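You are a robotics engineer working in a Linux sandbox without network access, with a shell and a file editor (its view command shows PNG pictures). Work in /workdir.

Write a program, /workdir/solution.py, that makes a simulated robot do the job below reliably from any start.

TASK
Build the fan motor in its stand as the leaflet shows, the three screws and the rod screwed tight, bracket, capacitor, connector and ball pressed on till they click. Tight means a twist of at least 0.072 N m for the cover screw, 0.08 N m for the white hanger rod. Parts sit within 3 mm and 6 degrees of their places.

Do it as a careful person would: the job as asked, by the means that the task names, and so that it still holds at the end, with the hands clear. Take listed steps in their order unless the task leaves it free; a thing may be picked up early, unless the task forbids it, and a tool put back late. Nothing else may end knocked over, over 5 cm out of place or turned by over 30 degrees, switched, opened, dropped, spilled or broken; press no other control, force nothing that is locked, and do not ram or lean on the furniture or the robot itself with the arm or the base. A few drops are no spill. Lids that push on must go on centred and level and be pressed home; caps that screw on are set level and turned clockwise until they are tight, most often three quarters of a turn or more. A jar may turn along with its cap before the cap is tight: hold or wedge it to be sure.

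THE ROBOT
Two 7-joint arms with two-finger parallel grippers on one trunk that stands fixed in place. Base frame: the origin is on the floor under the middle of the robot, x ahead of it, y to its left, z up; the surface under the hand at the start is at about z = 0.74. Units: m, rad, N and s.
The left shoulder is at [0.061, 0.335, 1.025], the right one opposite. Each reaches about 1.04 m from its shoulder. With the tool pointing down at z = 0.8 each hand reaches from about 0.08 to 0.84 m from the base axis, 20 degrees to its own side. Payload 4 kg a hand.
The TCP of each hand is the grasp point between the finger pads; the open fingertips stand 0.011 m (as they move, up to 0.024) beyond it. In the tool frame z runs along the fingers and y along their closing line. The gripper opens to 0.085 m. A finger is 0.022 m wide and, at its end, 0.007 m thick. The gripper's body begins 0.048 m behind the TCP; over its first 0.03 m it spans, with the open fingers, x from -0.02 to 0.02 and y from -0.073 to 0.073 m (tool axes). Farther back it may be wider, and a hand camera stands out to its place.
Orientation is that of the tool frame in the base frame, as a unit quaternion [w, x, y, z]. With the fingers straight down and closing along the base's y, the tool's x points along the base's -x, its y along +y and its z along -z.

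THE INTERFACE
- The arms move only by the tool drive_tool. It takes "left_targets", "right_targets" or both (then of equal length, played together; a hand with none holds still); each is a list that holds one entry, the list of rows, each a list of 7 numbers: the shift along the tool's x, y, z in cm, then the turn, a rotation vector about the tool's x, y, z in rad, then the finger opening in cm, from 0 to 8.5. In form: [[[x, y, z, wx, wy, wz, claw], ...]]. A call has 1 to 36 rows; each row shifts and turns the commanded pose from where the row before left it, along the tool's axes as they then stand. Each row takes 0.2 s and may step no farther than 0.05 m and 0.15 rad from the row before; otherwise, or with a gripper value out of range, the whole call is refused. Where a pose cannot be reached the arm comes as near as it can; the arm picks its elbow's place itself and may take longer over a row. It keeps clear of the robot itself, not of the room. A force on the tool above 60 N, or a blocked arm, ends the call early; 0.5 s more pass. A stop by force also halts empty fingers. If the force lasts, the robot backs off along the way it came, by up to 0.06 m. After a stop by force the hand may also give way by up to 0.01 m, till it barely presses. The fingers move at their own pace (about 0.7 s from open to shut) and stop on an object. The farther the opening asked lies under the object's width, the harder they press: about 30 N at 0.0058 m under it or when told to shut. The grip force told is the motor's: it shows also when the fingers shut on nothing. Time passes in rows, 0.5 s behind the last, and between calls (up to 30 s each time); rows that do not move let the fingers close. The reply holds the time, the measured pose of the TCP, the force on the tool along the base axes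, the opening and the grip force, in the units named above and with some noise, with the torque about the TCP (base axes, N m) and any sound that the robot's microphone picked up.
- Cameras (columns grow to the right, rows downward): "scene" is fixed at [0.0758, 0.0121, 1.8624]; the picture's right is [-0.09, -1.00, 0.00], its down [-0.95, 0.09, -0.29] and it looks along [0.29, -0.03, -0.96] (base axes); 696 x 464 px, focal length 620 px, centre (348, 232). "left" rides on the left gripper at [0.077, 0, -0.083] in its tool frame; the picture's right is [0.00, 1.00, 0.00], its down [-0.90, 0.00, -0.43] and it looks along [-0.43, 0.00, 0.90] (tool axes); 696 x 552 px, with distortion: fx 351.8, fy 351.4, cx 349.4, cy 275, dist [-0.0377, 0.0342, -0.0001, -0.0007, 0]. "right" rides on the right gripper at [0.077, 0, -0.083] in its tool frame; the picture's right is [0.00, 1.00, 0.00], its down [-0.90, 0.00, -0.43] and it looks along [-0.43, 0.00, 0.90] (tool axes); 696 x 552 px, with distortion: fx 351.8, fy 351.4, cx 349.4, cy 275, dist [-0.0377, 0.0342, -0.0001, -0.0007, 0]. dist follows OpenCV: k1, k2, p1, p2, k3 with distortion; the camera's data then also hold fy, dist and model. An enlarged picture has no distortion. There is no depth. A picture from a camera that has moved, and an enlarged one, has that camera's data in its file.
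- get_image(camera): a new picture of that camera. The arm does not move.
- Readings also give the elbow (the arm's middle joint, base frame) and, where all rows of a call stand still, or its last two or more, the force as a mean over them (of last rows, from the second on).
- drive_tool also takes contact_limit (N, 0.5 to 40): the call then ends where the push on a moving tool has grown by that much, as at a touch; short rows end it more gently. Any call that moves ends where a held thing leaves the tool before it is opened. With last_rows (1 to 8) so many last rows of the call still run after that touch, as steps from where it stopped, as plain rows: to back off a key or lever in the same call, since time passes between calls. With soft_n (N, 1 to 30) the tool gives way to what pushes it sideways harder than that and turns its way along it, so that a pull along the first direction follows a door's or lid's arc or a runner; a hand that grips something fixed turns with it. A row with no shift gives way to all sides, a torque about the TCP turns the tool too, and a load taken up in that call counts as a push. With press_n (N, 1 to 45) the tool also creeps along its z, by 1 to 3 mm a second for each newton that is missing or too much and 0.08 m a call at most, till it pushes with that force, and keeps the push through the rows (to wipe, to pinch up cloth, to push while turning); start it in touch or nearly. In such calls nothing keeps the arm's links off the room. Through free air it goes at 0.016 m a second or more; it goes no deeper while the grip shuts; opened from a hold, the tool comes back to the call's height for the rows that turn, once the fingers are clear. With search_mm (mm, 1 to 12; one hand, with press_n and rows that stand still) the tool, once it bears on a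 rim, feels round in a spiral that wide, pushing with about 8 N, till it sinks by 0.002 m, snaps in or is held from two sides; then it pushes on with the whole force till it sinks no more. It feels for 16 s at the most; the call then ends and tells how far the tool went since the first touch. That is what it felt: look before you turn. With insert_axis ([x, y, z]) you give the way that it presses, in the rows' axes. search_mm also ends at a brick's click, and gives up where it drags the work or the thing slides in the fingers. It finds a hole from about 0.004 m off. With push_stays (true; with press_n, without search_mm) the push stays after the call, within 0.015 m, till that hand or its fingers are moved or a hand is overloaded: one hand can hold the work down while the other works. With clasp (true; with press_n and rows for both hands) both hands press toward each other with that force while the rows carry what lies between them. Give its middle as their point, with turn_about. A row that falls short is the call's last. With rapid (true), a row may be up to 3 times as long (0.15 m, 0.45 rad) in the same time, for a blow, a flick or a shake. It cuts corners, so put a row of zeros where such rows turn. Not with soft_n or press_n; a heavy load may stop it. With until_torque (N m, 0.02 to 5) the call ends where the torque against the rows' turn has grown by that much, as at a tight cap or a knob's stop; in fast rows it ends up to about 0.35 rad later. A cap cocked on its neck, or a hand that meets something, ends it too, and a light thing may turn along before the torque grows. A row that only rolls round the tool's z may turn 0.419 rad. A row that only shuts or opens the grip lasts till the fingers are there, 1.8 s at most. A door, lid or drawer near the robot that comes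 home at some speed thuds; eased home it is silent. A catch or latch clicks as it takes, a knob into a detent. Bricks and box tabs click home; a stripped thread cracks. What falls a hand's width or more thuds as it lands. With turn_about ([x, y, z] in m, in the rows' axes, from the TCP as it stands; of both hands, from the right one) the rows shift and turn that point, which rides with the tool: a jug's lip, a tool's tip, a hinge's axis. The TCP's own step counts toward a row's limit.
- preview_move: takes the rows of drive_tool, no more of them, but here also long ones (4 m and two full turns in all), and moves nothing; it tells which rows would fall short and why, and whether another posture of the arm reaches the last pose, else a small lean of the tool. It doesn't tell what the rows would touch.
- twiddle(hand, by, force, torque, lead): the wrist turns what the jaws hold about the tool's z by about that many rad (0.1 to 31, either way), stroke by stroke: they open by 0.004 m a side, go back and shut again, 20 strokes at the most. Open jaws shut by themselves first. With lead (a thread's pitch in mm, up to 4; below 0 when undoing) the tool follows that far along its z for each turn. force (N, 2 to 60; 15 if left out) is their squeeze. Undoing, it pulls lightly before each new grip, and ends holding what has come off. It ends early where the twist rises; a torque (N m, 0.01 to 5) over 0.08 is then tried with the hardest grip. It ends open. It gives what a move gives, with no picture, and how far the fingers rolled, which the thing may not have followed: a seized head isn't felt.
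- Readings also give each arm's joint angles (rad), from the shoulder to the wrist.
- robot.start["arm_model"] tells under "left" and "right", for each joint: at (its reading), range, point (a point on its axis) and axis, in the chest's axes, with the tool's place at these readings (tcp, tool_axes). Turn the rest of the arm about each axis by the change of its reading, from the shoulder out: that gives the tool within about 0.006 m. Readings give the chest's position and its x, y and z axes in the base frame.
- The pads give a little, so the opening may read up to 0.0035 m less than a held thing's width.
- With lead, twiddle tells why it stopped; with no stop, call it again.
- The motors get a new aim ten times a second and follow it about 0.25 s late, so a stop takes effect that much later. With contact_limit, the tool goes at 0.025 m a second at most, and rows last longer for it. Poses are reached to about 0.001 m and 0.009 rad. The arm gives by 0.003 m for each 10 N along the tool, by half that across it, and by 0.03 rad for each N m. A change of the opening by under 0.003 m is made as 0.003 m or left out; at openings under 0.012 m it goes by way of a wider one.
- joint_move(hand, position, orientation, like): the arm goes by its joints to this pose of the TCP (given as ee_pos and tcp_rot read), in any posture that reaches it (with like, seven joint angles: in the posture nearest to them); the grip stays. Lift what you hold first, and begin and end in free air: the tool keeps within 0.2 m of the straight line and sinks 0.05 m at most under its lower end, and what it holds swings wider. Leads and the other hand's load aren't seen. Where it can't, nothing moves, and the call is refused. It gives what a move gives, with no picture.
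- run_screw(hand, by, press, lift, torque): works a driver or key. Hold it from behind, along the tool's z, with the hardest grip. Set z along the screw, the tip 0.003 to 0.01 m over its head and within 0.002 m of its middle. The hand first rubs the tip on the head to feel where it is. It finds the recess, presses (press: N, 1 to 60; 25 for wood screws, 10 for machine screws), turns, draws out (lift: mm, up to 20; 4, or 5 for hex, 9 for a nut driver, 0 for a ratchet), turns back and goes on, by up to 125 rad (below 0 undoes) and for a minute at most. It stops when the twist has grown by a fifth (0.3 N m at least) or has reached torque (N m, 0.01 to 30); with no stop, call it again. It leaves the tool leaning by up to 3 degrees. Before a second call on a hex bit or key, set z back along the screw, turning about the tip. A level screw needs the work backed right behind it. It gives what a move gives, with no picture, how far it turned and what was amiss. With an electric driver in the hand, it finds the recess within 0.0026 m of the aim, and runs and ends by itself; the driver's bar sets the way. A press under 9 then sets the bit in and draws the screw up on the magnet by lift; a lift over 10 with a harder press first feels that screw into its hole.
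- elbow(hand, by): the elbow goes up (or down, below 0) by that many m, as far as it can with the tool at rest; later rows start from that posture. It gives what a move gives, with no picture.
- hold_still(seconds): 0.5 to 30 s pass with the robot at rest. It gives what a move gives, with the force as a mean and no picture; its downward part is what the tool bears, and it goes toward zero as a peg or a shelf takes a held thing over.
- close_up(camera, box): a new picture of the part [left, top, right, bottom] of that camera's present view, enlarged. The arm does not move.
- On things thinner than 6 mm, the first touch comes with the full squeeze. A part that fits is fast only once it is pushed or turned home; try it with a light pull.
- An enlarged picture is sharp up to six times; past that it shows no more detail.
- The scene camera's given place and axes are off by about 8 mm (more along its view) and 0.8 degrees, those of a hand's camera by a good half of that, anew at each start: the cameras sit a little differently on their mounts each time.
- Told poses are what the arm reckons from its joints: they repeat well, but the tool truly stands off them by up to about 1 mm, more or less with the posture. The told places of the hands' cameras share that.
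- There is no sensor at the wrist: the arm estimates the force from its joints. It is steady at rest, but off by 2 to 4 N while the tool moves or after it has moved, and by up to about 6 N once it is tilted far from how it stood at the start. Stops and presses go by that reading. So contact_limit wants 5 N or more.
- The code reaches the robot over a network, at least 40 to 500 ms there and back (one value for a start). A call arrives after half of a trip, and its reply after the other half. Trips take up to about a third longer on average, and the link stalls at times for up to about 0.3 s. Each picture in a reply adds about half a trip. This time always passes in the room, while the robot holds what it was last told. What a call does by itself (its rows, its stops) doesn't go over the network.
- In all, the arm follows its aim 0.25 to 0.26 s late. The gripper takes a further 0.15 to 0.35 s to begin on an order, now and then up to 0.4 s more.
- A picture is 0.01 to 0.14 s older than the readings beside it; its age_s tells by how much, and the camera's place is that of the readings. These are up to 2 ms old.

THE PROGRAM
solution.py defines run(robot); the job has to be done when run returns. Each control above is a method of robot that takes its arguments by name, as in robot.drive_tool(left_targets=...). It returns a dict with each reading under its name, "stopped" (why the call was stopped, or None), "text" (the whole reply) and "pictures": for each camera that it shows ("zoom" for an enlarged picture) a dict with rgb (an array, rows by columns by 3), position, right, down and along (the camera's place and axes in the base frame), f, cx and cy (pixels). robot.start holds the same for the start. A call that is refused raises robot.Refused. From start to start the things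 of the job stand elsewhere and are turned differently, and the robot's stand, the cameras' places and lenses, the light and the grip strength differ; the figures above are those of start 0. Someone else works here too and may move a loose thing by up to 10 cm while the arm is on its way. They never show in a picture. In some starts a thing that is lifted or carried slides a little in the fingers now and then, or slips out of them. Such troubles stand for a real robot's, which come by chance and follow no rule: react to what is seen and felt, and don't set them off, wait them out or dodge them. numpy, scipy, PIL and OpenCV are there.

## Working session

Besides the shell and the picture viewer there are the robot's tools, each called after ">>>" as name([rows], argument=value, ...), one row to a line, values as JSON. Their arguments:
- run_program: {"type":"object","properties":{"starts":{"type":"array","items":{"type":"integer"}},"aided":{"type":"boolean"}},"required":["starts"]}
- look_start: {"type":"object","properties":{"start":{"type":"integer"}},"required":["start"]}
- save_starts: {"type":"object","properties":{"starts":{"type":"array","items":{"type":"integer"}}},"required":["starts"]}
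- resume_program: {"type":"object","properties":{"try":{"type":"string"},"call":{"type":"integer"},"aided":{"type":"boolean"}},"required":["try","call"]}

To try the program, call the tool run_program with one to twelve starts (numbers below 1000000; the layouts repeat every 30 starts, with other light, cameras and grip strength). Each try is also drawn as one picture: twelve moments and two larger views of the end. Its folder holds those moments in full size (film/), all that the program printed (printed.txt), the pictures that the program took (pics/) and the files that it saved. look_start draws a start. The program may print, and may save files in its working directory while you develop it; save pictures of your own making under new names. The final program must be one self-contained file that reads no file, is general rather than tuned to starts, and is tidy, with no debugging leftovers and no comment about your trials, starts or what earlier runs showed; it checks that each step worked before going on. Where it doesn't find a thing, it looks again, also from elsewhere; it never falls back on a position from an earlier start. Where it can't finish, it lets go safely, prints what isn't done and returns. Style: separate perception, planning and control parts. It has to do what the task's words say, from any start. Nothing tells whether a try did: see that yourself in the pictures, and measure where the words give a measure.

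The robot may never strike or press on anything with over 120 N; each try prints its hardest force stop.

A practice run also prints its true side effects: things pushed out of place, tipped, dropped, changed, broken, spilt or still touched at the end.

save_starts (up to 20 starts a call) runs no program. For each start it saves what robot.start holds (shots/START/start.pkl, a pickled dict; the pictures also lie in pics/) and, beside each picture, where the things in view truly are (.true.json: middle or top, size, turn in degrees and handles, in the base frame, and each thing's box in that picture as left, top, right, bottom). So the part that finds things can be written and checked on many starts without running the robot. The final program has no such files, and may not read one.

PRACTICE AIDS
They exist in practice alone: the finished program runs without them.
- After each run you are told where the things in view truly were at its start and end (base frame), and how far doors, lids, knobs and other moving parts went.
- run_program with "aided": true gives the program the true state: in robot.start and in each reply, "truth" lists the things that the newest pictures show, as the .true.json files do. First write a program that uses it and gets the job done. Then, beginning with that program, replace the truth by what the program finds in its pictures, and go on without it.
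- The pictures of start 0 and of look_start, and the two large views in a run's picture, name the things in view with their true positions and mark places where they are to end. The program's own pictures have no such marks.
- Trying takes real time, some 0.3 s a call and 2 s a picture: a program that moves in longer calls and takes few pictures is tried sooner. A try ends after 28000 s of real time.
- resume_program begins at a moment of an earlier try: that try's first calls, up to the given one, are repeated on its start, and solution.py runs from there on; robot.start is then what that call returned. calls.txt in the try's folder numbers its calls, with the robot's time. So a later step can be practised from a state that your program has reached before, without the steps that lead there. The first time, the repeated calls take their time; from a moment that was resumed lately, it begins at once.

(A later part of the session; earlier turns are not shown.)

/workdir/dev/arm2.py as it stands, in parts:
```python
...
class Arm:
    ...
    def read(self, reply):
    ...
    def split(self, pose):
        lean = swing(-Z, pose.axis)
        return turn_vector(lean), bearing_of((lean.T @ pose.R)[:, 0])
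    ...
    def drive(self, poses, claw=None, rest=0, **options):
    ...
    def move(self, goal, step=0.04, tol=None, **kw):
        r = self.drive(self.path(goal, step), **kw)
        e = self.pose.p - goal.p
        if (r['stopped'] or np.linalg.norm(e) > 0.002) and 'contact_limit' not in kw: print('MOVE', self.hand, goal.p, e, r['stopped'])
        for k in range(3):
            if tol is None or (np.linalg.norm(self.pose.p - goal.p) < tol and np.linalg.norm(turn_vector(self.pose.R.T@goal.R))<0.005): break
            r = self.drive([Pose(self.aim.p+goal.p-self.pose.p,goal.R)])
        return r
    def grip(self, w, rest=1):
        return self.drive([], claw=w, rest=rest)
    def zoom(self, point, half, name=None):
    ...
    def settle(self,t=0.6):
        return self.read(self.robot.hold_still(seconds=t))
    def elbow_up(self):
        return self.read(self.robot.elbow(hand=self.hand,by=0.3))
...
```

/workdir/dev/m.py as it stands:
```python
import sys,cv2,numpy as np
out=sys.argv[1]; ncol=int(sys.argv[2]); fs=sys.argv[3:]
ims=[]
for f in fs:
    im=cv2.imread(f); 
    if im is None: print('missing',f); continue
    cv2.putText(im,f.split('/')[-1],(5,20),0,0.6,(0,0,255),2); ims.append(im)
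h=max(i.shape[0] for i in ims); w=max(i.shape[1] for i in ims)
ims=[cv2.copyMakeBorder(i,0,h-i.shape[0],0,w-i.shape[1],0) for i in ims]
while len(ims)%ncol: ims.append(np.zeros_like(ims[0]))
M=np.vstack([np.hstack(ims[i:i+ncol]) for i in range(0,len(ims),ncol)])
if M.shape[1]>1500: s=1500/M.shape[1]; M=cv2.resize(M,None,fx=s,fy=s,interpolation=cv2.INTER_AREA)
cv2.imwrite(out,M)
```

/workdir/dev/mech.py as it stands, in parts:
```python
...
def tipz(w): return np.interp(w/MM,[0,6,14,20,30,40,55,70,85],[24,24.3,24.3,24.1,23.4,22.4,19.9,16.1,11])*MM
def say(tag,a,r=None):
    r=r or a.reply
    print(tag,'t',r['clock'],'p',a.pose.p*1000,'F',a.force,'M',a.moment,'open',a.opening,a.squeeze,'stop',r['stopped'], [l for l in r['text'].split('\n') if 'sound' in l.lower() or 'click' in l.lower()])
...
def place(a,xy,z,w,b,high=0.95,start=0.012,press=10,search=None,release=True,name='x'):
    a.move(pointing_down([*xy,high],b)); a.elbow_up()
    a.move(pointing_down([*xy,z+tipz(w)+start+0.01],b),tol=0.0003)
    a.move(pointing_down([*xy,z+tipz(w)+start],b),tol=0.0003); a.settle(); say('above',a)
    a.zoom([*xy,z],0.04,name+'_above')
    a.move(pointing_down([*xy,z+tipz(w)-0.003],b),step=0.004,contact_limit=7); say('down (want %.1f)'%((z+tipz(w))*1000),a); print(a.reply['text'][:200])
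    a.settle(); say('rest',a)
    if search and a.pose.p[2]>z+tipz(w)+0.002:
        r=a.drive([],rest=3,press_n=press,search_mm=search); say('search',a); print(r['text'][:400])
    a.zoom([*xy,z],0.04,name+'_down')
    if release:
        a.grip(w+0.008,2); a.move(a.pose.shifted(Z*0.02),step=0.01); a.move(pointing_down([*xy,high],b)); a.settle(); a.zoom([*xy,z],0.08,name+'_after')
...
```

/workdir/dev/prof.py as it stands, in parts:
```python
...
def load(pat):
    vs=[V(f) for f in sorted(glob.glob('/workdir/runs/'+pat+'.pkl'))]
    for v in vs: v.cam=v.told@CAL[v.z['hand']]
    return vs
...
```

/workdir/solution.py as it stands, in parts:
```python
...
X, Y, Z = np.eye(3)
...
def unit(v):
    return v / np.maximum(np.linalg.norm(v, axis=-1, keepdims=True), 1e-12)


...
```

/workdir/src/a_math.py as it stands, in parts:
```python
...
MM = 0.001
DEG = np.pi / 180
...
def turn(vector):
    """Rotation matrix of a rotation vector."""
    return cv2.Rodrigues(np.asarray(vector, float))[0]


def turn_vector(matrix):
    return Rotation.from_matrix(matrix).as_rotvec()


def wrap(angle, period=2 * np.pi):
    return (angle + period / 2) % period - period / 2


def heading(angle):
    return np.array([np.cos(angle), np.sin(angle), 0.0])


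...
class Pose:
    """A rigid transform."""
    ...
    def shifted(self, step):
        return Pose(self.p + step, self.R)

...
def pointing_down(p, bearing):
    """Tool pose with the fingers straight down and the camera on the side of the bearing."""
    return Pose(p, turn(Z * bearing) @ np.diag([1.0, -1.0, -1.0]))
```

View /workdir/pics/a.png

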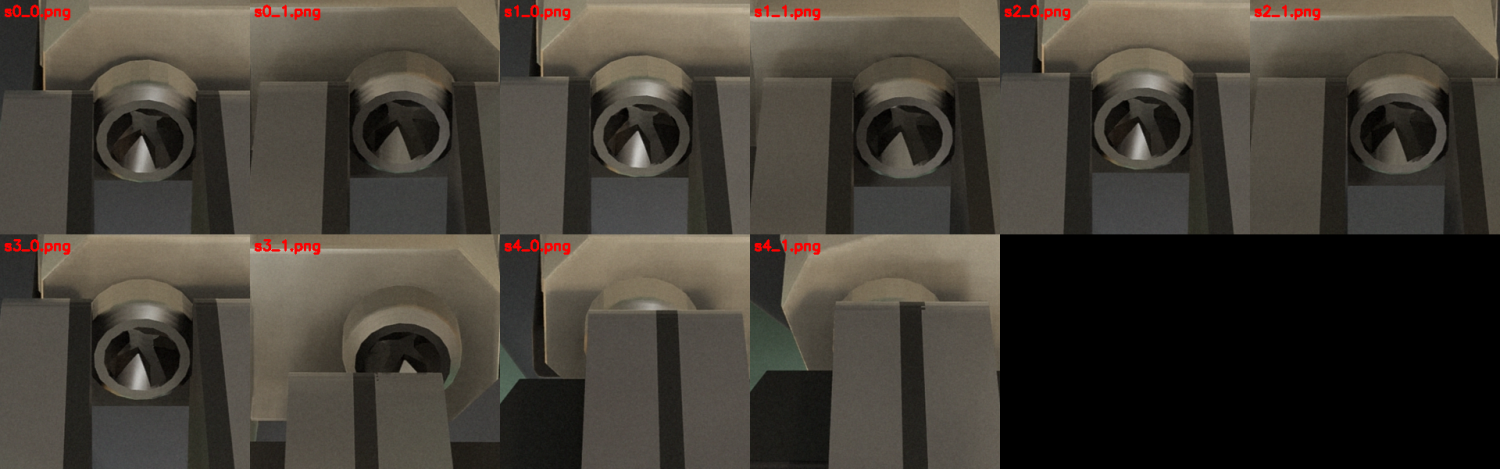

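```bash
cd /workdir; cat src/a_math.py dev/arm2.py dev/mech.py > solution.py; cat >> solution.py <<'EOF'
def txt(r): return [l for l in r['text'].split('\n') if not l.startswith(('left','right','chest','clock'))]
def run(robot):
    L=Arm(robot,'left'); R=Arm(robot,'right')
    R.settle(); R.claw=0.016; R.aim=R.pose; L.read(R.reply); L.aim=L.pose
    R.drive([R.aim.shifted(Z*0.01)],rest=2); R.aim=R.pose
    a=-120*DEG
    e=np.array([0.4293,-0.0603,0])
    b=a+np.pi
    def at(ang,tip,d=0.007):
        return pointing_down(e-d*heading(b+ang)+Z*(tip+0.0235),b+ang)
    def arc(a0,a1,z0,z1,step):
        n=int(np.ceil(abs(a1-a0)/step)); return [at(a0+(a1-a0)*t,z0+(z1-z0)*t) for t in np.arange(1,n+1)/n]
    def log(tag): print(tag,round(wrap(R.split(R.pose)[1]-b),3),R.moment,R.force,round(R.moment[2]+np.cross(R.pose.p-e,R.force)[2],3),R.opening,R.pose.p[2],txt(R.reply))
    H=np.pi/2; zz=0.7915
    for k in range(5):
        ang=wrap(R.split(R.pose)[1]-b)
        R.grip(0.016); R.drive(arc(ang,H,0.794,0.794,0.4),rapid=True)
        R.drive([at(H,zz)]); log('low')
        R.grip(0,1); log('shut'); R.zoom(e+Z*0.795,0.012,'s%d_0'%k)
        R.drive(arc(H,-H,zz,zz,0.14)); log('turned'); R.zoom(e+Z*0.795,0.012,'s%d_1'%k)
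    ang=wrap(R.split(R.pose)[1]-b)
    R.grip(0.016); log('open'); R.drive(arc(ang,0.2,0.794,0.794,0.4),rapid=True)
    R.drive([at(0.2,zz,0.002)]); log('low')
    def roll(t): return R.aim@Pose(R=turn(Z*t))
    for claw in (0.016,0.0,0.016,0.0):
        R.grip(0.016); R.drive([roll(-0.1)]); R.drive([roll(0.1)]); R.grip(claw,3); log('claw %g'%claw); R.zoom(e+Z*0.795,0.012,'r%g_0'%claw)
        for k in range(4):
            R.drive([roll(0.1)]); log('  roll')
        R.zoom(e+Z*0.795,0.012,'r%g_1'%claw)
        R.grip(0.016,3); log('  open'); R.drive([roll(-0.4)])
    for tq in (0.07,0.12):
        r=R.read(robot.twiddle(hand='right',by=0.4,force=30,torque=tq,lead=1.0)); log('twiddle'); R.aim=R.pose
        R.move(at(0.2,0.796,0.002)); R.drive([at(0.2,zz,0.002)])
    R.move(R.aim.shifted(Z*0.1))
    rng=np.random.default_rng(0); data=[]
    g0=pointing_down([0.42,0.33,0.95],0.3); L.move(g0)
    for mode in range(5):
        for k in range(10):
            g=g0.shifted(rng.uniform(-2,2,3)*MM)
            if mode==0: L.drive([g.shifted(Z*0.004)]); L.drive([g])
            if mode==1: L.drive([g.shifted(Z*0.02),g.shifted(Z*0.02),g])
            if mode==2: L.drive([g@Pose(np.array([4,4,-4])*MM,turn([0.02,0.02,0.03])),g])
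            if mode==3: L.drive([g@Pose(np.array([4,4,-4])*MM,turn([0.02,0.02,0.03])),g,g,g,g,g])
            if mode==4: L.drive([g.shifted(Z*(0.006-0.0006*j)) for j in range(11)])
            err=(L.pose.p-g.p)*1000; data.append((mode,g.p,g.R,L.pose.p,L.pose.R,L.joints))
            L.settle(0.8); data.append((mode+10,g.p,g.R,L.pose.p,L.pose.R,L.joints))
    pickle.dump(data,open('land.pkl','wb'))
EOF
```

```text
(no output)
```

>>> resume_program(try="013_start0", call=313, aided=true)

```text
start 0: the program ran to its end; ended at 903 s after 206 calls; force stops 0; side effects: none; picture: runs/016_start0/film.png
truly, at the start (base frame, m): ball bearing middle [0.338, 0.163, 0.753], turned -90.0 degrees; rotor ring middle [0.403, 0.383, 0.755], turned -90.0 degrees; wound stator middle [0.634, 0.405, 0.792], turned 64.0 degrees; brass spacer middle [0.338, 0.298, 0.753], turned -90.0 degrees; ball bearing middle [0.338, 0.233, 0.753], turned -90.0 degrees; upper motor cover middle [0.517, 0.218, 0.766], turned -90.0 degrees; black collar middle [0.339, -0.338, 0.757], turned 119.0 degrees; white bell cover middle [0.563, -0.178, 0.783], turned -90.0 degrees; cover screw middle [0.401, -0.124, 0.752], turned 44.0 degrees; cover screw middle [0.338, -0.183, 0.758], turned -90.0 degrees; cover screw middle [0.324, -0.245, 0.752], turned 39.0 degrees; clip bracket middle [0.463, -0.168, 0.755], turned -90.0 degrees; black box capacitor middle [0.463, -0.248, 0.761], turned -90.0 degrees; blue connector middle [0.514, -0.264, 0.757], turned -25.0 degrees; white hanger rod middle [0.578, -0.283, 0.807], turned -90.0 degrees; black hanger ball middle [0.596, -0.419, 0.759], turned -119.0 degrees
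truly, at the end (base frame, m): wound stator middle [0.468, 0.008, 0.812], turned 64.0 degrees; ball bearing middle [0.468, 0.008, 0.808], turned -90.0 degrees; upper motor cover middle [0.478, 0.008, 0.8], turned -90.0 degrees; black collar middle [0.339, -0.338, 0.757], turned 119.0 degrees; white bell cover middle [0.563, -0.178, 0.783], turned -90.0 degrees; cover screw middle [0.4, -0.124, 0.751], turned 101.0 degrees; cover screw middle [0.429, -0.06, 0.786], turned 24.0 degrees; cover screw middle [0.324, -0.246, 0.751], turned -18.0 degrees; clip bracket middle [0.463, -0.168, 0.755], turned -90.0 degrees; black box capacitor middle [0.463, -0.248, 0.761], turned -90.0 degrees; blue connector middle [0.514, -0.264, 0.757], turned -25.0 degrees; white hanger rod middle [0.578, -0.283, 0.807], turned -90.0 degrees; black hanger ball middle [0.596, -0.419, 0.759], turned -119.0 degrees; lower motor cover middle [0.477, 0.008, 0.766], turned -90.0 degrees; motor stand middle [0.468, 0.007, 0.759], turned -90.0 degrees; motor parts board middle [0.463, 0.298, 0.75], turned -90.0 degrees
.08] [-4.2 -2.2  3.1] -0.102 0.0088 0.8163 []
turned -1.588 [-0.03 -0.17 -0.16] [ 0.9 -5.8  4.3] -0.123 0.0088 0.8156 []
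low 1.562 [ 0.06 -0.06 -0.18] [-1.1 -0.3  2.6] -0.183 0.0157 0.8168 []
shut 1.564 [-0.21  0.04 -0.12] [-1.5 -2.2  3. ] -0.131 0.0088 0.8162 []
turned -1.584 [-0.01 -0.33 -0.03] [ 0.7 -4.2  3.1] -0.0 0.0088 0.8156 []
open -1.586 [-0.06 -0.12  0.02] [-1.6 -0.3  0.4] 0.028 0.0157 0.8159 []
low 0.187 [-0.27 -0.04 -0.17] [0.5 0.5 1.1] -0.172 0.0157 0.8153 []
claw 0.016 0.193 [-0.04 -0.02 -0.16] [0.8 0.1 3. ] -0.162 0.0157 0.8155 []
  roll 0.091 [ 0.01 -0.14 -0.09] [0.  0.3 2.7] -0.091 0.016 0.8152 []
  roll -0.012 [-0.2  -0.27  0.05] [0.2 2.6 3.3] 0.042 0.016 0.8154 []
  roll -0.112 [-0.15  0.07 -0.04] [1.5 2.8 4.3] -0.052 0.0157 0.8154 []
  roll -0.209 [-0.06 -0.2  -0.24] [0.2 1.6 3.9] -0.245 0.016 0.8153 []
  open -0.209 [-0.07 -0.18 -0.24] [0.2 1.7 3.8] -0.245 0.0157 0.8153 []
claw 0 0.19 [-0.08 -0.21 -0.07] [ 4.2 -0.6  2.2] -0.069 0.0088 0.8153 []
  roll 0.093 [-0.17 -0.29  0.01] [ 5.  -0.4  2.3] 0.008 0.0088 0.8153 []
  roll -0.012 [-0.04 -0.24 -0.1 ] [ 4.9 -2.1  2.2] -0.101 0.0088 0.8154 []
  roll -0.109 [-0.22 -0.26  0.08] [ 4.6 -1.   2.3] 0.077 0.0088 0.8155 []
  roll -0.207 [ 0.   -0.35  0.07] [ 3.2 -0.6  1.9] 0.07 0.0088 0.8156 []
  open -0.204 [-0.14 -0.3  -0.07] [-1.8  1.1  0.1] -0.07 0.0157 0.8156 []
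claw 0.016 0.193 [ 0.04 -0.13 -0.16] [ 0.  -0.6  2. ] -0.158 0.0157 0.8156 []
  roll 0.093 [-0.06 -0.18 -0.06] [0.6 1.3 2.3] -0.065 0.0157 0.8153 []
  roll -0.007 [-0.19 -0.07 -0.13] [0.8 1.4 2. ] -0.136 0.0157 0.8153 []
  roll -0.107 [-0.11 -0.07 -0.08] [0.8 3.2 2.2] -0.09 0.0157 0.8153 []
  roll -0.209 [-0.24 -0.27 -0.16] [0.7 2.7 1.5] -0.168 0.0157 0.8153 []
  open -0.209 [-0.23 -0.25 -0.16] [0.6 2.7 1.4] -0.168 0.0157 0.8153 []
claw 0 0.188 [-0.27 -0.23 -0.15] [4.5 0.4 2.9] -0.149 0.0088 0.8155 []
  roll 0.092 [-0.33 -0.19 -0.02] [4.9 1.5 2.3] -0.021 0.0088 0.8154 []
  roll -0.012 [-0.2  -0.46 -0.06] [ 3.  -0.2  0.7] -0.06 0.0088 0.8155 []
  roll -0.109 [-0.16 -0.25  0.  ] [ 4.1 -0.4  1.1] 0.0 0.0088 0.8155 []
  roll -0.209 [-0.23 -0.14  0.13] [4.8 0.1 2.6] 0.13 0.0088 0.8155 []
  open -0.209 [-0.25 -0.07  0.02] [-0.5  2.1 -0.6] 0.019 0.0157 0.8155 []
twiddle 0.134 [-0.17  0.03 -0.03] [0.1 0.6 0.6] -0.03 0.0144 0.8155 ['fingers rolled: 0.017', 'strokes: 2', 'stopped: the twist at the wrist rose to the torque asked for']
twiddle -0.2 [ 0.09 -0.27  0.  ] [-1.2  0.2 -2. ] -0.002 0.0144 0.8155 ['fingers rolled: 0.401', 'strokes: 1']
```

```bash
cd /workdir; head -24 runs/016_start0/printed.txt | cut -c1-150; rm /tmp/s?_?.png; for f in runs/016_start0/[sr]*_?.png; do python3 -c "
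import cv2,sys
im=cv2.imread('$f'); cv2.imwrite('/tmp/'+'$f'.split('/')[-1],im[150:450,200:520])"; done; python3 dev/m.py pics/a.png 6 /tmp/s?_?.png /tmp/r0_?.png; cat > /tmp/t.py <<'EOF'
exec(open('/workdir/dev/ana0.py').read())
d=pickle.load(open('runs/016_start0/land.pkl','rb'))
for m in (0,10,1,11,2,12,3,13,4,14):
    e=np.array([np.r_[(x[3]-x[1])*1e3,turn_vector(x[4]@x[2].T)*1e3] for x in d if x[0]==m]); print(m,np.round(e.mean(0),2),np.round(e.std(0),2))
EOF
python3 /tmp/t.py
```

```text
low 1.569 [-0.06 -0.28 -0.09] [ 0.9 -0.1  3.3] -0.088 0.0157 0.8168 []
shut 1.569 [ 0.19 -0.15 -0.13] [-2.2 -2.2  3.2] -0.152 0.0088 0.8162 []
turned -1.581 [-0.3  -0.24 -0.15] [ 1.9 -1.6  5. ] -0.145 0.0088 0.8158 []
low 1.566 [-0.05  0.07 -0.16] [-0.6  0.6  3.4] -0.159 0.0157 0.8167 []
shut 1.569 [-0.16  0.05 -0.07] [-1.8 -1.1  3.1] -0.082 0.0088 0.8161 []
turned -1.584 [-0.23 -0.22 -0.16] [ 1.  -2.5  2.9] -0.147 0.0088 0.8159 []
low 1.566 [ 0.   -0.01 -0.01] [0.2 0.4 2.9] -0.008 0.0157 0.8172 []
shut 1.569 [-0.06  0.1  -0.05] [ 0.1 -1.7  1.8] -0.058 0.0088 0.8156 []
turned -1.579 [-0.01 -0.23 -0.19] [ 2.4 -4.7  1.3] -0.167 0.0088 0.8154 []
low 1.566 [-0.02 -0.2  -0.12] [-2.2 -0.4  4. ] -0.126 0.0157 0.8169 []
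shut 1.566 [-0.05 -0.24 -0.08] [-4.2 -2.2  3.1] -0.102 0.0088 0.8163 []
turned -1.588 [-0.03 -0.17 -0.16] [ 0.9 -5.8  4.3] -0.123 0.0088 0.8156 []
low 1.562 [ 0.06 -0.06 -0.18] [-1.1 -0.3  2.6] -0.183 0.0157 0.8168 []
shut 1.564 [-0.21  0.04 -0.12] [-1.5 -2.2  3. ] -0.131 0.0088 0.8162 []
turned -1.584 [-0.01 -0.33 -0.03] [ 0.7 -4.2  3.1] -0.0 0.0088 0.8156 []
open -1.586 [-0.06 -0.12  0.02] [-1.6 -0.3  0.4] 0.028 0.0157 0.8159 []
low 0.187 [-0.27 -0.04 -0.17] [0.5 0.5 1.1] -0.172 0.0157 0.8153 []
claw 0.016 0.193 [-0.04 -0.02 -0.16] [0.8 0.1 3. ] -0.162 0.0157 0.8155 []
  roll 0.091 [ 0.01 -0.14 -0.09] [0.  0.3 2.7] -0.091 0.016 0.8152 []
  roll -0.012 [-0.2  -0.27  0.05] [0.2 2.6 3.3] 0.042 0.016 0.8154 []
  roll -0.112 [-0.15  0.07 -0.04] [1.5 2.8 4.3] -0.052 0.0157 0.8154 []
  roll -0.209 [-0.06 -0.2  -0.24] [0.2 1.6 3.9] -0.245 0.016 0.8153 []
  open -0.209 [-0.07 -0.18 -0.24] [0.2 1.7 3.8] -0.245 0.0157 0.8153 []
claw 0 0.19 [-0.08 -0.21 -0.07] [ 4.2 -0.6  2.2] -0.069 0.0088 0.8153 []
0 [ 0.2  -0.13 -0.34  1.47  3.66  5.3 ] [0.27 0.24 0.38 0.14 0.91 0.  ]
10 [ 0.35 -0.11 -0.1   1.68  2.28  5.3 ] [0.23 0.23 0.26 0.   0.   0.  ]
1 [ 0.05 -0.25 -0.26  1.13  3.21  1.56] [0.28 0.24 0.28 0.73 1.05 3.05]
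11 [ 0.02 -0.18 -0.13  0.49  2.1   1.56] [0.25 0.2  0.24 0.97 0.15 3.05]
2 [ 0.32 -0.24  0.18  0.8  -1.29 -0.11] [0.27 0.19 0.28 1.17 1.05 2.07]
12 [ 0.32 -0.2   0.1   0.8  -1.29  0.11] [0.15 0.29 0.23 1.31 0.87 2.29]
3 [ 0.35 -0.19  0.14  1.   -1.26 -0.71] [0.31 0.27 0.27 2.19 1.61 1.93]
13 [ 0.35 -0.2   0.13  1.   -1.26 -0.71] [0.31 0.26 0.25 2.19 1.61 1.93]
4 [-0.13 -0.03  0.05 -1.38 -0.21 -2.52] [0.14 0.27 0.32 0.91 0.14 0.79]
14 [-0.05 -0.04  0.11 -1.98 -0.3  -1.13] [0.13 0.27 0.3  0.   0.   0.59]
```

View /workdir/pics/a.png

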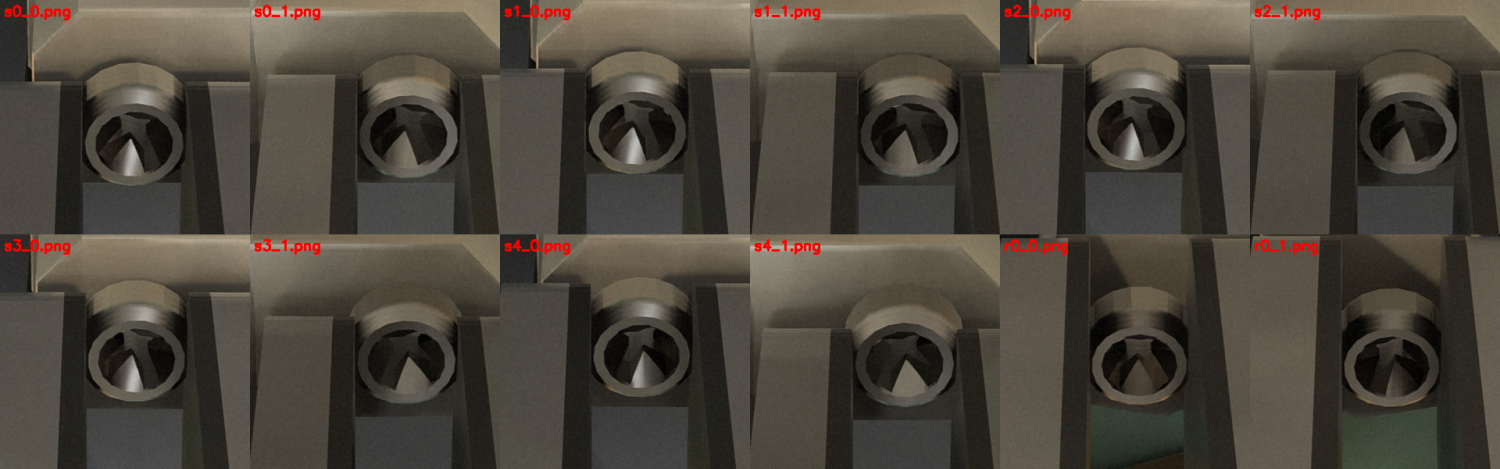

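```bash
cd /workdir; cat src/a_math.py dev/arm2.py dev/mech.py > solution.py; cat >> solution.py <<'EOF'
def txt(r): return [l for l in r['text'].split('\n') if not l.startswith(('left','right','chest','clock'))]
def put(a,xy,z,w,b,high=0.95,start=0.012,press=None,name='x',release=True):
    a.move(pointing_down([*xy,high],b))
    a.move(pointing_down([*xy,z+tipz(w)+start],b)); a.settle(); say('above',a)
    a.zoom([*xy,z+0.01],0.04,name+'_above')
    a.move(pointing_down([*xy,z+tipz(w)-0.003],b),step=0.005,contact_limit=7); say('down (want %.1f)'%((z+tipz(w))*1000),a); print(txt(a.reply))
    for f in press or []:
        r=a.drive([],rest=8,press_n=f); say('press %d'%f,a); print(txt(r))
    a.zoom([*xy,z],0.04,name+'_down')
    if release:
        a.grip(w+0.008,1); a.move(pointing_down([*xy,high],b)); a.zoom([*xy,z],0.06,name+'_after')
def take(a,xy,z,w,b,wide=None,high=0.95):
    a.claw=wide or w+0.012
    a.move(pointing_down([*xy,high],b)); a.elbow_up(); a.aim=a.pose
    a.move(pointing_down([*xy,z+tipz(w)],b),step=0.03)
    a.grip(0,1); say('gripped',a)
    a.move(pointing_down([*xy,high],b))
def run(robot):
    L=Arm(robot,'left'); R=Arm(robot,'right')
    R.settle(); R.claw=0.016; R.aim=R.pose; L.read(R.reply); L.aim=L.pose
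    R.drive([R.aim.shifted(Z*0.03)],rest=2); R.aim=R.pose; R.move(R.aim.shifted(Z*0.1))
    A=[0.4678,0.0078]
    take(R,[0.339,-0.338],0.756,0.022,0)
    put(R,A,0.821,0.022,0,start=0.055,name='collar')
    take(R,[0.463,-0.168],0.7515,0.022,np.pi/2,wide=0.03)
    put(R,A,0.8345,0.022,np.pi/2,start=0.04,name='bracket',press=[10,20,30])
    take(R,[0.463,-0.248],0.760,0.034,np.pi/2)
    put(R,[A[0],A[1]+0.026],0.846,0.034,np.pi/2,start=0.012,name='cap',press=[10,20,30])
    b=(-25+180)*DEG
    take(R,[0.514,-0.264],0.756,0.028,b)
    put(R,[A[0],A[1]-0.026],0.842,0.028,np.pi/2,start=0.012,name='conn',press=[10,20,30])
    take(R,[0.578,-0.283],0.830,0.022,0,high=1.0)
    put(R,A,0.845+0.082,0.022,0,start=0.025,name='rod',high=1.0,release=False)
EOF
```

```text
(no output)
```

>>> resume_program(try="013_start0", call=313, aided=true)

```text
start 0: the program ran to its end; ended at 687 s after 79 calls; force stops 0; side effects: cf rod is still touched; picture: runs/017_start0/film.png
truly, at the start (base frame, m): ball bearing middle [0.338, 0.163, 0.753], turned -90.0 degrees; rotor ring middle [0.403, 0.383, 0.755], turned -90.0 degrees; wound stator middle [0.634, 0.405, 0.792], turned 64.0 degrees; brass spacer middle [0.338, 0.298, 0.753], turned -90.0 degrees; ball bearing middle [0.338, 0.233, 0.753], turned -90.0 degrees; upper motor cover middle [0.517, 0.218, 0.766], turned -90.0 degrees; black collar middle [0.339, -0.338, 0.757], turned 119.0 degrees; white bell cover middle [0.563, -0.178, 0.783], turned -90.0 degrees; cover screw middle [0.401, -0.124, 0.752], turned 44.0 degrees; cover screw middle [0.338, -0.183, 0.758], turned -90.0 degrees; cover screw middle [0.324, -0.245, 0.752], turned 39.0 degrees; clip bracket middle [0.463, -0.168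, 0.755], turned -90.0 degrees; black box capacitor middle [0.463, -0.248, 0.761], turned -90.0 degrees; blue connector middle [0.514, -0.264, 0.757], turned -25.0 degrees; white hanger rod middle [0.578, -0.283, 0.807], turned -90.0 degrees; black hanger ball middle [0.596, -0.419, 0.759], turned -119.0 degrees
truly, at the end (base frame, m): upper motor cover middle [0.477, 0.008, 0.799], turned -90.0 degrees; white bell cover middle [0.563, -0.178, 0.783], turned -90.0 degrees; cover screw middle [0.4, -0.124, 0.751], turned 101.0 degrees; cover screw middle [0.429, -0.06, 0.787], turned 2.0 degrees; cover screw middle [0.324, -0.246, 0.751], turned -18.0 degrees; clip bracket middle [0.468, 0.008, 0.839], turned -90.0 degrees; black box capacitor middle [0.468, 0.034, 0.848], turned -89.0 degrees; blue connector middle [0.469, -0.018, 0.847], turned -89.0 degrees; white hanger rod middle [0.467, 0.009, 0.915], turned -90.0 degrees; black hanger ball middle [0.596, -0.419, 0.759], turned -119.0 degrees; lower motor cover middle [0.478, 0.008, 0.766], turned -90.0 degrees; motor stand middle [0.468, 0.007, 0.759], turned -90.0 degrees; motor parts board middle [0.463, 0.298, 0.75], turned -90.0 degrees; fan motor leaflet middle [0.768, 0.079, 0.873], turned -92.0 degrees; yellow screwdriver middle [0.396, -0.252, 0.768], turned 90.0 degrees; hanger parts board middle [0.463, -0.283, 0.752], turned -90.0 degrees
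-1.   1.2  5.4] M [-0.06 -0.2  -0.06] open 0.0339 29.6 stop None []
['stops so far: 1']
press 10 t 625.8 p [469.2  35.8 870.3] F [-0.5  1.8  9.6] M [-0.09 -0.09  0.  ] open 0.0339 29.6 stop None []
['stops so far: 1']
press 20 t 628.3 p [469.6  36.3 869.1] F [-4.  -0.9 21.2] M [-0.33  0.11 -0.01] open 0.0339 29.4 stop None []
['heard: snap', 'stops so far: 1']
press 30 t 630.8 p [469.7  37.2 868.4] F [-4.5 -0.7 28.2] M [-0.15  0.06 -0.16] open 0.0339 29.9 stop None []
['stops so far: 1']
MOVE right [0.4678 0.0338 0.95  ] [-0.0004 -0.0026 -0.0191] None
MOVE right [ 0.514 -0.264  0.95 ] [-0.0011 -0.0037 -0.0176] None
gripped t 645.1 p [ 514.2 -263.2  779.7] F [-1.7  0.2 -0.3] M [-0.03 -0.22  0.06] open 0.028 30.2 stop None []
above t 652.9 p [468.2 -18.  878.4] F [ 1.   0.2 -0.9] M [-0.04  0.08 -0.09] open 0.028 30.0 stop None []
down (want 865.5) t 655.2 p [468.3 -17.8 872.8] F [-1.3  0.4 -0.4] M [-0.2  -0.21 -0.06] open 0.028 29.8 stop stopped in row 4 (right hand): the force on the tool changed by as much as was asked; the commanded pose now lies on the row's line, as far along as the tool got []
['stops so far: 1', "stopped in row 4 (right hand): the force on the tool changed by as much as was asked; the commanded pose now lies on the row's line, as far along as the tool got"]
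press 10 t 657.8 p [468.6 -17.7 872.7] F [-3.6 -1.5  9.6] M [-0.17  0.01 -0.03] open 0.028 30.1 stop None []
['stops so far: 1']
press 20 t 660.4 p [468.8 -17.6 872.5] F [-4.3 -3.5 19.4] M [-0.19  0.1   0.01] open 0.028 29.9 stop None []
['stops so far: 1']
press 30 t 662.9 p [470.  -18.3 870. ] F [-5.8 -6.5 28.2] M [-0.03 -0.08  0.02] open 0.028 29.2 stop None []
['stops so far: 1']
MOVE right [ 0.4678 -0.0182  0.95  ] [-0.0013  0.0011 -0.0169] None
MOVE right [ 0.578 -0.283  1.   ] [-0.0009  0.0025 -0.0155] None
gripped t 676.6 p [ 577.8 -282.9  853.5] F [-0.2  0.7 -1.3] M [-0.05 -0.09 -0.13] open 0.0221 30.0 stop None []
above t 683.6 p [467.1   6.9 976.3] F [-0.3  2.3 -1.6] M [-0.2  -0.18 -0.12] open 0.0221 29.6 stop None []
down (want 951.0) t 686.4 p [467.5   7.5 960.9] F [-0.4  2.5 -1. ] M [-0.17 -0.25 -0.05] open 0.0221 29.9 stop stopped in row 6 (right hand): the force on the tool changed by as much as was asked; the commanded pose now lies on the row's line, as far along as the tool got []
['stops so far: 1', "stopped in row 6 (right hand): the force on the tool changed by as much as was asked; the commanded pose now lies on the row's line, as far along as the tool got"]
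```

```bash
cd /workdir; head -30 runs/017_start0/printed.txt | cut -c1-220; python3 dev/m.py pics/a.png 4 runs/017_start0/{collar_after,bracket_above,bracket_down,bracket_after,cap_above,cap_down,cap_after,conn_above,conn_down,conn_after,rod_above,rod_down}.png; tail -1 runs/017_start0/calls.txt
```

```text
MOVE right [ 0.339 -0.338  0.95 ] [ 0.0034  0.015  -0.0005] stopped in row 9 (right hand): the arm was blocked (upper arm on something outside); the commanded pose is now the measured one
gripped t 556.1 p [ 338.2 -338.2  780.6] F [-0.1  0.4  1.1] M [ 0.05 -0.02 -0.19] open 0.0211 29.8 stop None []
above t 564.1 p [467.5   7.4 899.1] F [-0.4 -0.2 -0.9] M [ 0.19 -0.09 -0.13] open 0.0211 30.2 stop None []
down (want 845.0) t 568.3 p [468.    7.  849.6] F [-0.6 -0.7 -0.5] M [-0.12 -0.09  0.01] open 0.0211 29.7 stop stopped in row 12 (right hand): the force on the tool changed by as much as was asked; the commanded pose now
['stops so far: 1', "stopped in row 12 (right hand): the force on the tool changed by as much as was asked; the commanded pose now lies on the row's line, as far along as the tool got"]
gripped t 583.0 p [ 463.1 -167.7  775.5] F [ 0.2  0.4 -1.1] M [ 0.05  0.11 -0.15] open 0.0208 29.8 stop None []
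above t 589.9 p [468.3   8.3 898.4] F [-0.4  1.5 -1.2] M [-0.22 -0.05  0.  ] open 0.0208 30.0 stop None []
down (want 858.5) t 593.5 p [468.5   8.4 862.3] F [-0.9  1.8 -0.8] M [-0.11 -0.13 -0.04] open 0.0208 29.4 stop stopped in row 9 (right hand): the force on the tool changed by as much as was asked; the commanded pose now 
['stops so far: 1', "stopped in row 9 (right hand): the force on the tool changed by as much as was asked; the commanded pose now lies on the row's line, as far along as the tool got"]
press 10 t 596.0 p [468.7   8.3 860.6] F [-3.7 -1.   9. ] M [-0.14 -0.17 -0.05] open 0.0208 29.6 stop None []
['stops so far: 1']
press 20 t 598.5 p [469.2   9.4 859.8] F [-3.8 -1.4 18.2] M [-0.18 -0.14 -0.06] open 0.0208 29.8 stop None []
['stops so far: 1']
press 30 t 601.1 p [469.3   9.7 858.8] F [-6.5 -4.  28.4] M [-0.08 -0.08 -0.04] open 0.0208 29.9 stop None []
['heard: snap', 'stops so far: 1']
MOVE right [0.4678 0.0078 0.95  ] [-0.0009 -0.0019 -0.017 ] None
MOVE right [ 0.463 -0.248  0.95 ] [-0.0019 -0.0011 -0.0172] None
gripped t 613.4 p [ 462.7 -247.7  783. ] F [-1.  -0.5 -0.4] M [ 0.14 -0.2  -0.04] open 0.0339 29.9 stop None []
above t 620.8 p [468.8  33.6 881.5] F [-0.8  0.4 -1. ] M [ 0.07 -0.22 -0.09] open 0.0339 29.8 stop None []
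down (want 869.0) t 623.2 p [469.1  35.2 870.7] F [-1.   1.2  5.4] M [-0.06 -0.2  -0.06] open 0.0339 29.6 stop None []
['stops so far: 1']
press 10 t 625.8 p [469.2  35.8 870.3] F [-0.5  1.8  9.6] M [-0.09 -0.09  0.  ] open 0.0339 29.6 stop None []
['stops so far: 1']
press 20 t 628.3 p [469.6  36.3 869.1] F [-4.  -0.9 21.2] M [-0.33  0.11 -0.01] open 0.0339 29.4 stop None []
['heard: snap', 'stops so far: 1']
press 30 t 630.8 p [469.7  37.2 868.4] F [-4.5 -0.7 28.2] M [-0.15  0.06 -0.16] open 0.0339 29.9 stop None []
['stops so far: 1']
MOVE right [0.4678 0.0338 0.95  ] [-0.0004 -0.0026 -0.0191] None
MOVE right [ 0.514 -0.264  0.95 ] [-0.0011 -0.0037 -0.0176] None
gripped t 645.1 p [ 514.2 -263.2  779.7] F [-1.7  0.2 -0.3] M [-0.03 -0.22  0.06] open 0.028 30.2 stop None []
392 686.8 s close_up
```

View /workdir/pics/a.png

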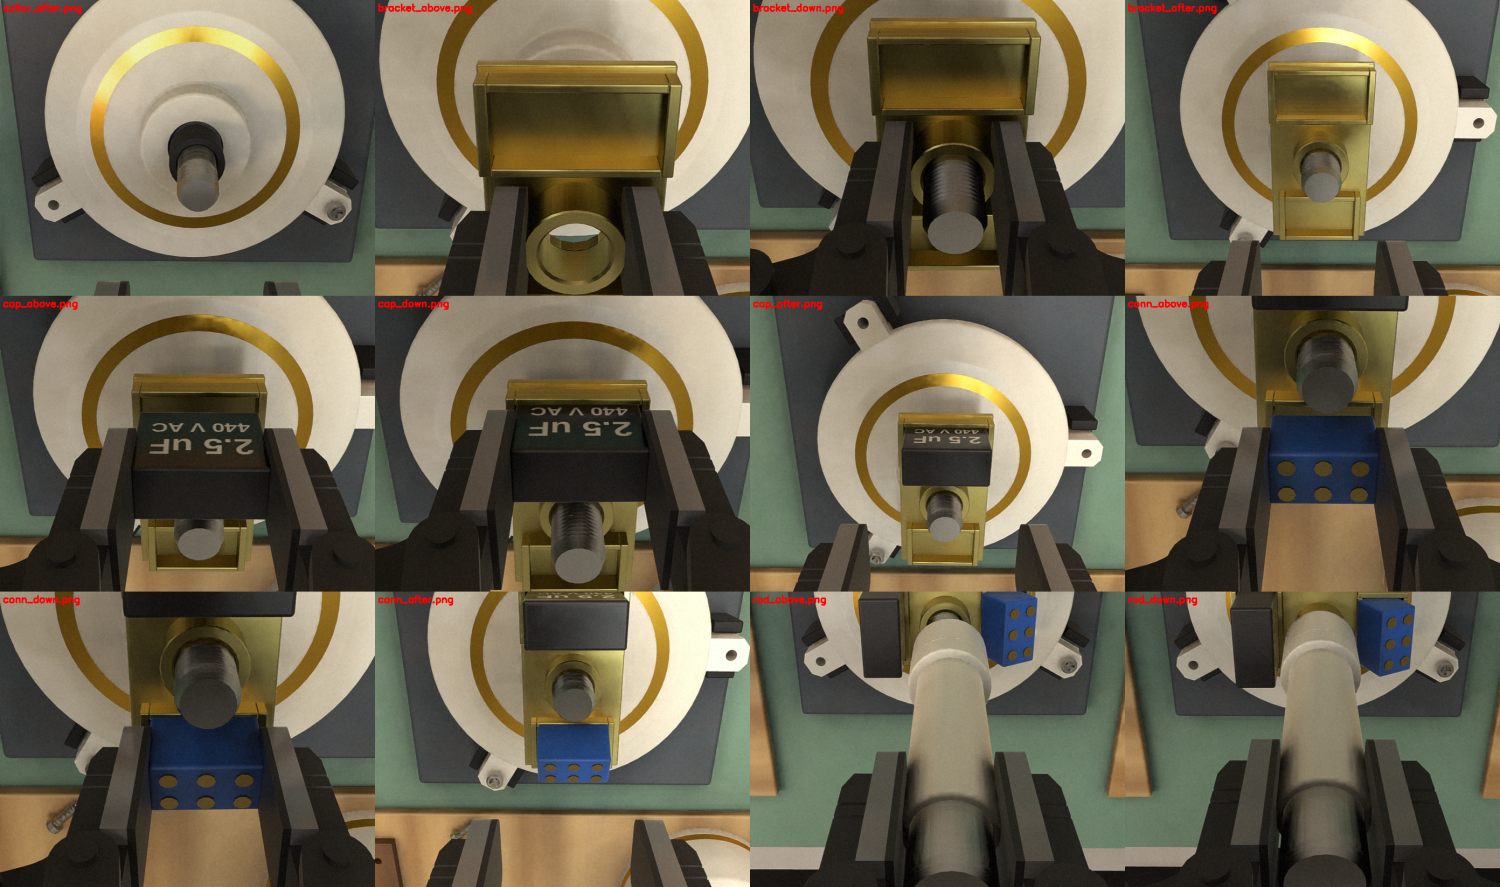

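```bash
cd /workdir; python3 - <<'EOF'
s=open('solution.py').read()
s=s[:s.index('def run(robot)')]
open('dev/pre2.py','w').write(s)
EOF
cp dev/pre2.py solution.py; cat >> solution.py <<'EOF'
def tr(r,*names): print([(t['name'],t['centre'],t['yaw'],t['tilt']) for t in r['truth'] if any(n in t['name'] for n in names)])
def sync(a): a.settle(); a.aim=a.pose
def run(robot):
    L=Arm(robot,'left'); R=Arm(robot,'right')
    R.settle(); R.claw=0.0; R.aim=R.pose; L.read(R.reply); L.aim=L.pose
    A=[0.4678,0.0078]
    for k in range(6):
        r=R.read(robot.twiddle(hand='right',by=6.0,force=15,torque=0.08,lead=1.5)); say('tw',R); print(txt(r))
        r2=robot.get_image(camera='scene'); tr(r2,'rod','bracket','connector','stator','capac')
        if r['stopped']: break
    R.aim=R.pose; R.claw=0.03
    R.zoom([*A,0.85],0.06,'rod_after')
EOF
```

```text
(no output)
```

>>> resume_program(try="017_start0", call=392, aided=true)

```text
start 0: the program ran to its end; ended at 876 s after 14 calls; force stops 0; side effects: none; picture: runs/018_start0/film.png
truly, at the start (base frame, m): ball bearing middle [0.338, 0.163, 0.753], turned -90.0 degrees; rotor ring middle [0.403, 0.383, 0.755], turned -90.0 degrees; wound stator middle [0.634, 0.405, 0.792], turned 64.0 degrees; brass spacer middle [0.338, 0.298, 0.753], turned -90.0 degrees; ball bearing middle [0.338, 0.233, 0.753], turned -90.0 degrees; upper motor cover middle [0.517, 0.218, 0.766], turned -90.0 degrees; black collar middle [0.339, -0.338, 0.757], turned 119.0 degrees; white bell cover middle [0.563, -0.178, 0.783], turned -90.0 degrees; cover screw middle [0.401, -0.124, 0.752], turned 44.0 degrees; cover screw middle [0.338, -0.183, 0.758], turned -90.0 degrees; cover screw middle [0.324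, -0.245, 0.752], turned 39.0 degrees; clip bracket middle [0.463, -0.168, 0.755], turned -90.0 degrees; black box capacitor middle [0.463, -0.248, 0.761], turned -90.0 degrees; blue connector middle [0.514, -0.264, 0.757], turned -25.0 degrees; white hanger rod middle [0.578, -0.283, 0.807], turned -90.0 degrees; black hanger ball middle [0.596, -0.419, 0.759], turned -119.0 degrees
truly, at the end (base frame, m): upper motor cover middle [0.477, 0.009, 0.799], turned -90.0 degrees; white bell cover middle [0.563, -0.178, 0.783], turned -90.0 degrees; cover screw middle [0.4, -0.124, 0.751], turned 101.0 degrees; cover screw middle [0.429, -0.06, 0.787], turned 2.0 degrees; clip bracket middle [0.468, 0.008, 0.839], turned -97.0 degrees; black box capacitor middle [0.471, 0.034, 0.848], turned -96.0 degrees; blue connector middle [0.464, -0.018, 0.847], turned -97.0 degrees; white hanger rod middle [0.468, 0.008, 0.906], turned 5.0 degrees; black hanger ball middle [0.596, -0.419, 0.759], turned -119.0 degrees; lower motor cover middle [0.477, 0.008, 0.766], turned -90.0 degrees; motor stand middle [0.468, 0.007, 0.759], turned -90.0 degrees; motor parts board middle [0.463, 0.298, 0.75], turned -90.0 degrees; fan motor leaflet middle [0.768, 0.079, 0.873], turned -92.0 degrees; hanger parts board middle [0.463, -0.283, 0.752], turned -90.0 degrees
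3 0.1 stop None []
['stops so far: 1', 'fingers rolled: 6.004', 'strokes: 4']
[('wound stator', [0.468, 0.008, 0.812], 63.0, 0), ('clip bracket', [0.468, 0.008, 0.839], -92.0, 0), ('black box capacitor', [0.469, 0.034, 0.848], -92.0, 0), ('blue connector', [0.468, -0.019, 0.847], -92.0, 29), ('white hanger rod', [0.468, 0.008, 0.913], -74.0, 0)]
tw t 744.2 p [468.2   7.5 959.5] F [-0.9  0.9 -1.1] M [-0.11 -0.08  0.07] open 0.0339 0.1 stop None []
['stops so far: 1', 'fingers rolled: 6.004', 'strokes: 3']
[('wound stator', [0.468, 0.008, 0.812], 62.0, 0), ('clip bracket', [0.468, 0.008, 0.839], -93.0, 0), ('black box capacitor', [0.469, 0.034, 0.848], -93.0, 0), ('blue connector', [0.467, -0.019, 0.847], -93.0, 29), ('white hanger rod', [0.468, 0.008, 0.912], -58.0, 0)]
tw t 776.9 p [468.2   7.3 959.1] F [-0.3  1.5 -0.8] M [-0.12 -0.07 -0.08] open 0.0339 0.0 stop None []
['stops so far: 1', 'fingers rolled: 6.004', 'strokes: 3']
[('wound stator', [0.468, 0.008, 0.812], 61.0, 0), ('clip bracket', [0.468, 0.008, 0.839], -94.0, 0), ('black box capacitor', [0.469, 0.034, 0.848], -93.0, 0), ('blue connector', [0.466, -0.019, 0.847], -94.0, 29), ('white hanger rod', [0.468, 0.008, 0.91], -42.0, 0)]
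tw t 809.6 p [467.3   8.8 957.7] F [ 0.   0.8 -1.8] M [-0.03 -0.01 -0.25] open 0.0328 0.0 stop None []
['stops so far: 1', 'fingers rolled: 6.004', 'strokes: 3']
[('wound stator', [0.468, 0.008, 0.812], 60.0, 0), ('clip bracket', [0.468, 0.008, 0.839], -94.0, 0), ('black box capacitor', [0.47, 0.034, 0.848], -94.0, 0), ('blue connector', [0.466, -0.018, 0.847], -94.0, 29), ('white hanger rod', [0.468, 0.008, 0.909], -26.0, 0)]
tw t 842.0 p [466.9   9.8 956.9] F [0.7 0.6 0.1] M [ 0.06 -0.01 -0.17] open 0.0328 0.0 stop None []
['stops so far: 1', 'fingers rolled: 6.004', 'strokes: 3']
[('wound stator', [0.468, 0.008, 0.812], 59.0, 0), ('clip bracket', [0.468, 0.008, 0.839], -96.0, 0), ('black box capacitor', [0.47, 0.034, 0.848], -95.0, 0), ('blue connector', [0.465, -0.018, 0.847], -96.0, 29), ('white hanger rod', [0.468, 0.008, 0.907], -10.0, 0)]
tw t 874.3 p [465.2   9.  956.2] F [ 1.1  0.4 -0.5] M [ 0.1   0.16 -0.05] open 0.0328 0.1 stop None []
['stops so far: 1', 'fingers rolled: 6.004', 'strokes: 3']
[('wound stator', [0.468, 0.008, 0.812], 58.0, 0), ('clip bracket', [0.468, 0.008, 0.839], -97.0, 0), ('black box capacitor', [0.471, 0.034, 0.848], -96.0, 0), ('blue connector', [0.464, -0.018, 0.847], -97.0, 29), ('white hanger rod', [0.468, 0.008, 0.906], 5.0, 0)]
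```

```bash
cd /workdir; cp dev/pre2.py solution.py; cat >> solution.py <<'EOF'
def tr(robot,*names):
    r=robot.get_image(camera='scene'); print([(t['name'][-8:],t['centre'],t['yaw'],t['tilt']) for t in r['truth'] if any(n in t['name'] for n in names)]); return r['truth']
def sync(a): a.settle(); a.aim=a.pose
def run(robot):
    L=Arm(robot,'left'); R=Arm(robot,'right')
    R.settle(); R.claw=0.0; R.aim=R.pose; L.read(R.reply); L.aim=L.pose
    A=np.array([0.4678,0.0080,0])
    def roll(t,dz,n): 
        a=R.aim; return [a@Pose([0,0,dz*k/n],turn(Z*t*k/n)) for k in range(1,n+1)]
    def stroke(t,measure=False):
        R.grip(0.032); R.drive(roll(-t,0,int(t/0.44)+1),rapid=True); R.grip(0)
        R.drive(roll(t,0.0015*t/6.283,int(t/0.44)+1),rapid=True); say('stroke',R); print(R.joints,R.reply['right_elbow'],txt(R.reply))
        if measure:
            R.drive(roll(0.2,0,2),rest=3); m=R.moment[2]; R.grip(0.032,4); print('twist',m-R.moment[2]); R.drive(roll(-0.2,0,2))
    R.grip(0.032); R.drive([pointing_down(A+Z*0.9609,0)]); R.drive(roll(2.0,0,5),rapid=True)
    for k in range(7): stroke(5.0)
    tr(robot,'rod','bracket')
    stroke(5.0,True); T=tr(robot,'rod','bracket')
    yaw=[t['yaw'] for t in T if 'bracket' in t['name']][0]*DEG+np.pi
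    u=heading(yaw); tilt=65*DEG
    zax=-u*np.sin(tilt)-Z*np.cos(tilt); xax=unit(Z-zax*(Z@zax)); Rm=np.c_[xax,np.cross(zax,xax),zax]
    tip=A+u*0.022+Z*0.834
    g=Pose(tip-zax*0.0224,Rm); L.claw=0.055
    L.move(g.shifted(-zax*0.08+Z*0.03)); L.move(g.shifted(-zax*0.03)); L.move(g,step=0.01,contact_limit=10); say('left at',L); print(L.joints,txt(L.reply))
    L.grip(0); say('left shut',L); L.zoom(tip,0.05,'hold')
    for k in range(3):
        stroke(3.0,True); tr(robot,'rod','bracket')
    L.grip(0.055); L.move(g.shifted(-zax*0.08+Z*0.03)); L.move(pointing_down([0.4,0.35,1.0],0))
    R.move(R.aim.shifted(Z*0.08)); R.move(pointing_down(A+Z*1.04,0)); R.elbow_up(); R.aim=R.pose
    take(R,[0.563,-0.178],0.808,0.032,0,high=1.07)
    R.move(pointing_down(A+Z*1.07,0)); R.zoom(A+Z*1.0,0.06,'bell_above')
    R.move(pointing_down(A+Z*0.918,0),step=0.005,contact_limit=7); say('bell',R); print(txt(R.reply)); R.zoom(A+Z*0.9,0.06,'bell_down'); tr(robot,'bell')
    R.grip(0.045); print(txt(R.reply)); R.move(pointing_down(A+Z*1.02,0)); tr(robot,'bell')
    take(R,[0.596,-0.419],0.758,0.047,0.5,high=1.02)
    put(R,A[:2],0.956,0.047,0,start=0.025,name='ball',press=[10,20,30],high=1.02)
    R.aim=R.pose; R.move(pointing_down(A+[-0.1,-0.1,1.05],0.7)); R.zoom(A+Z*0.88,0.12,'final')
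EOF
```

```text
(no output)
```

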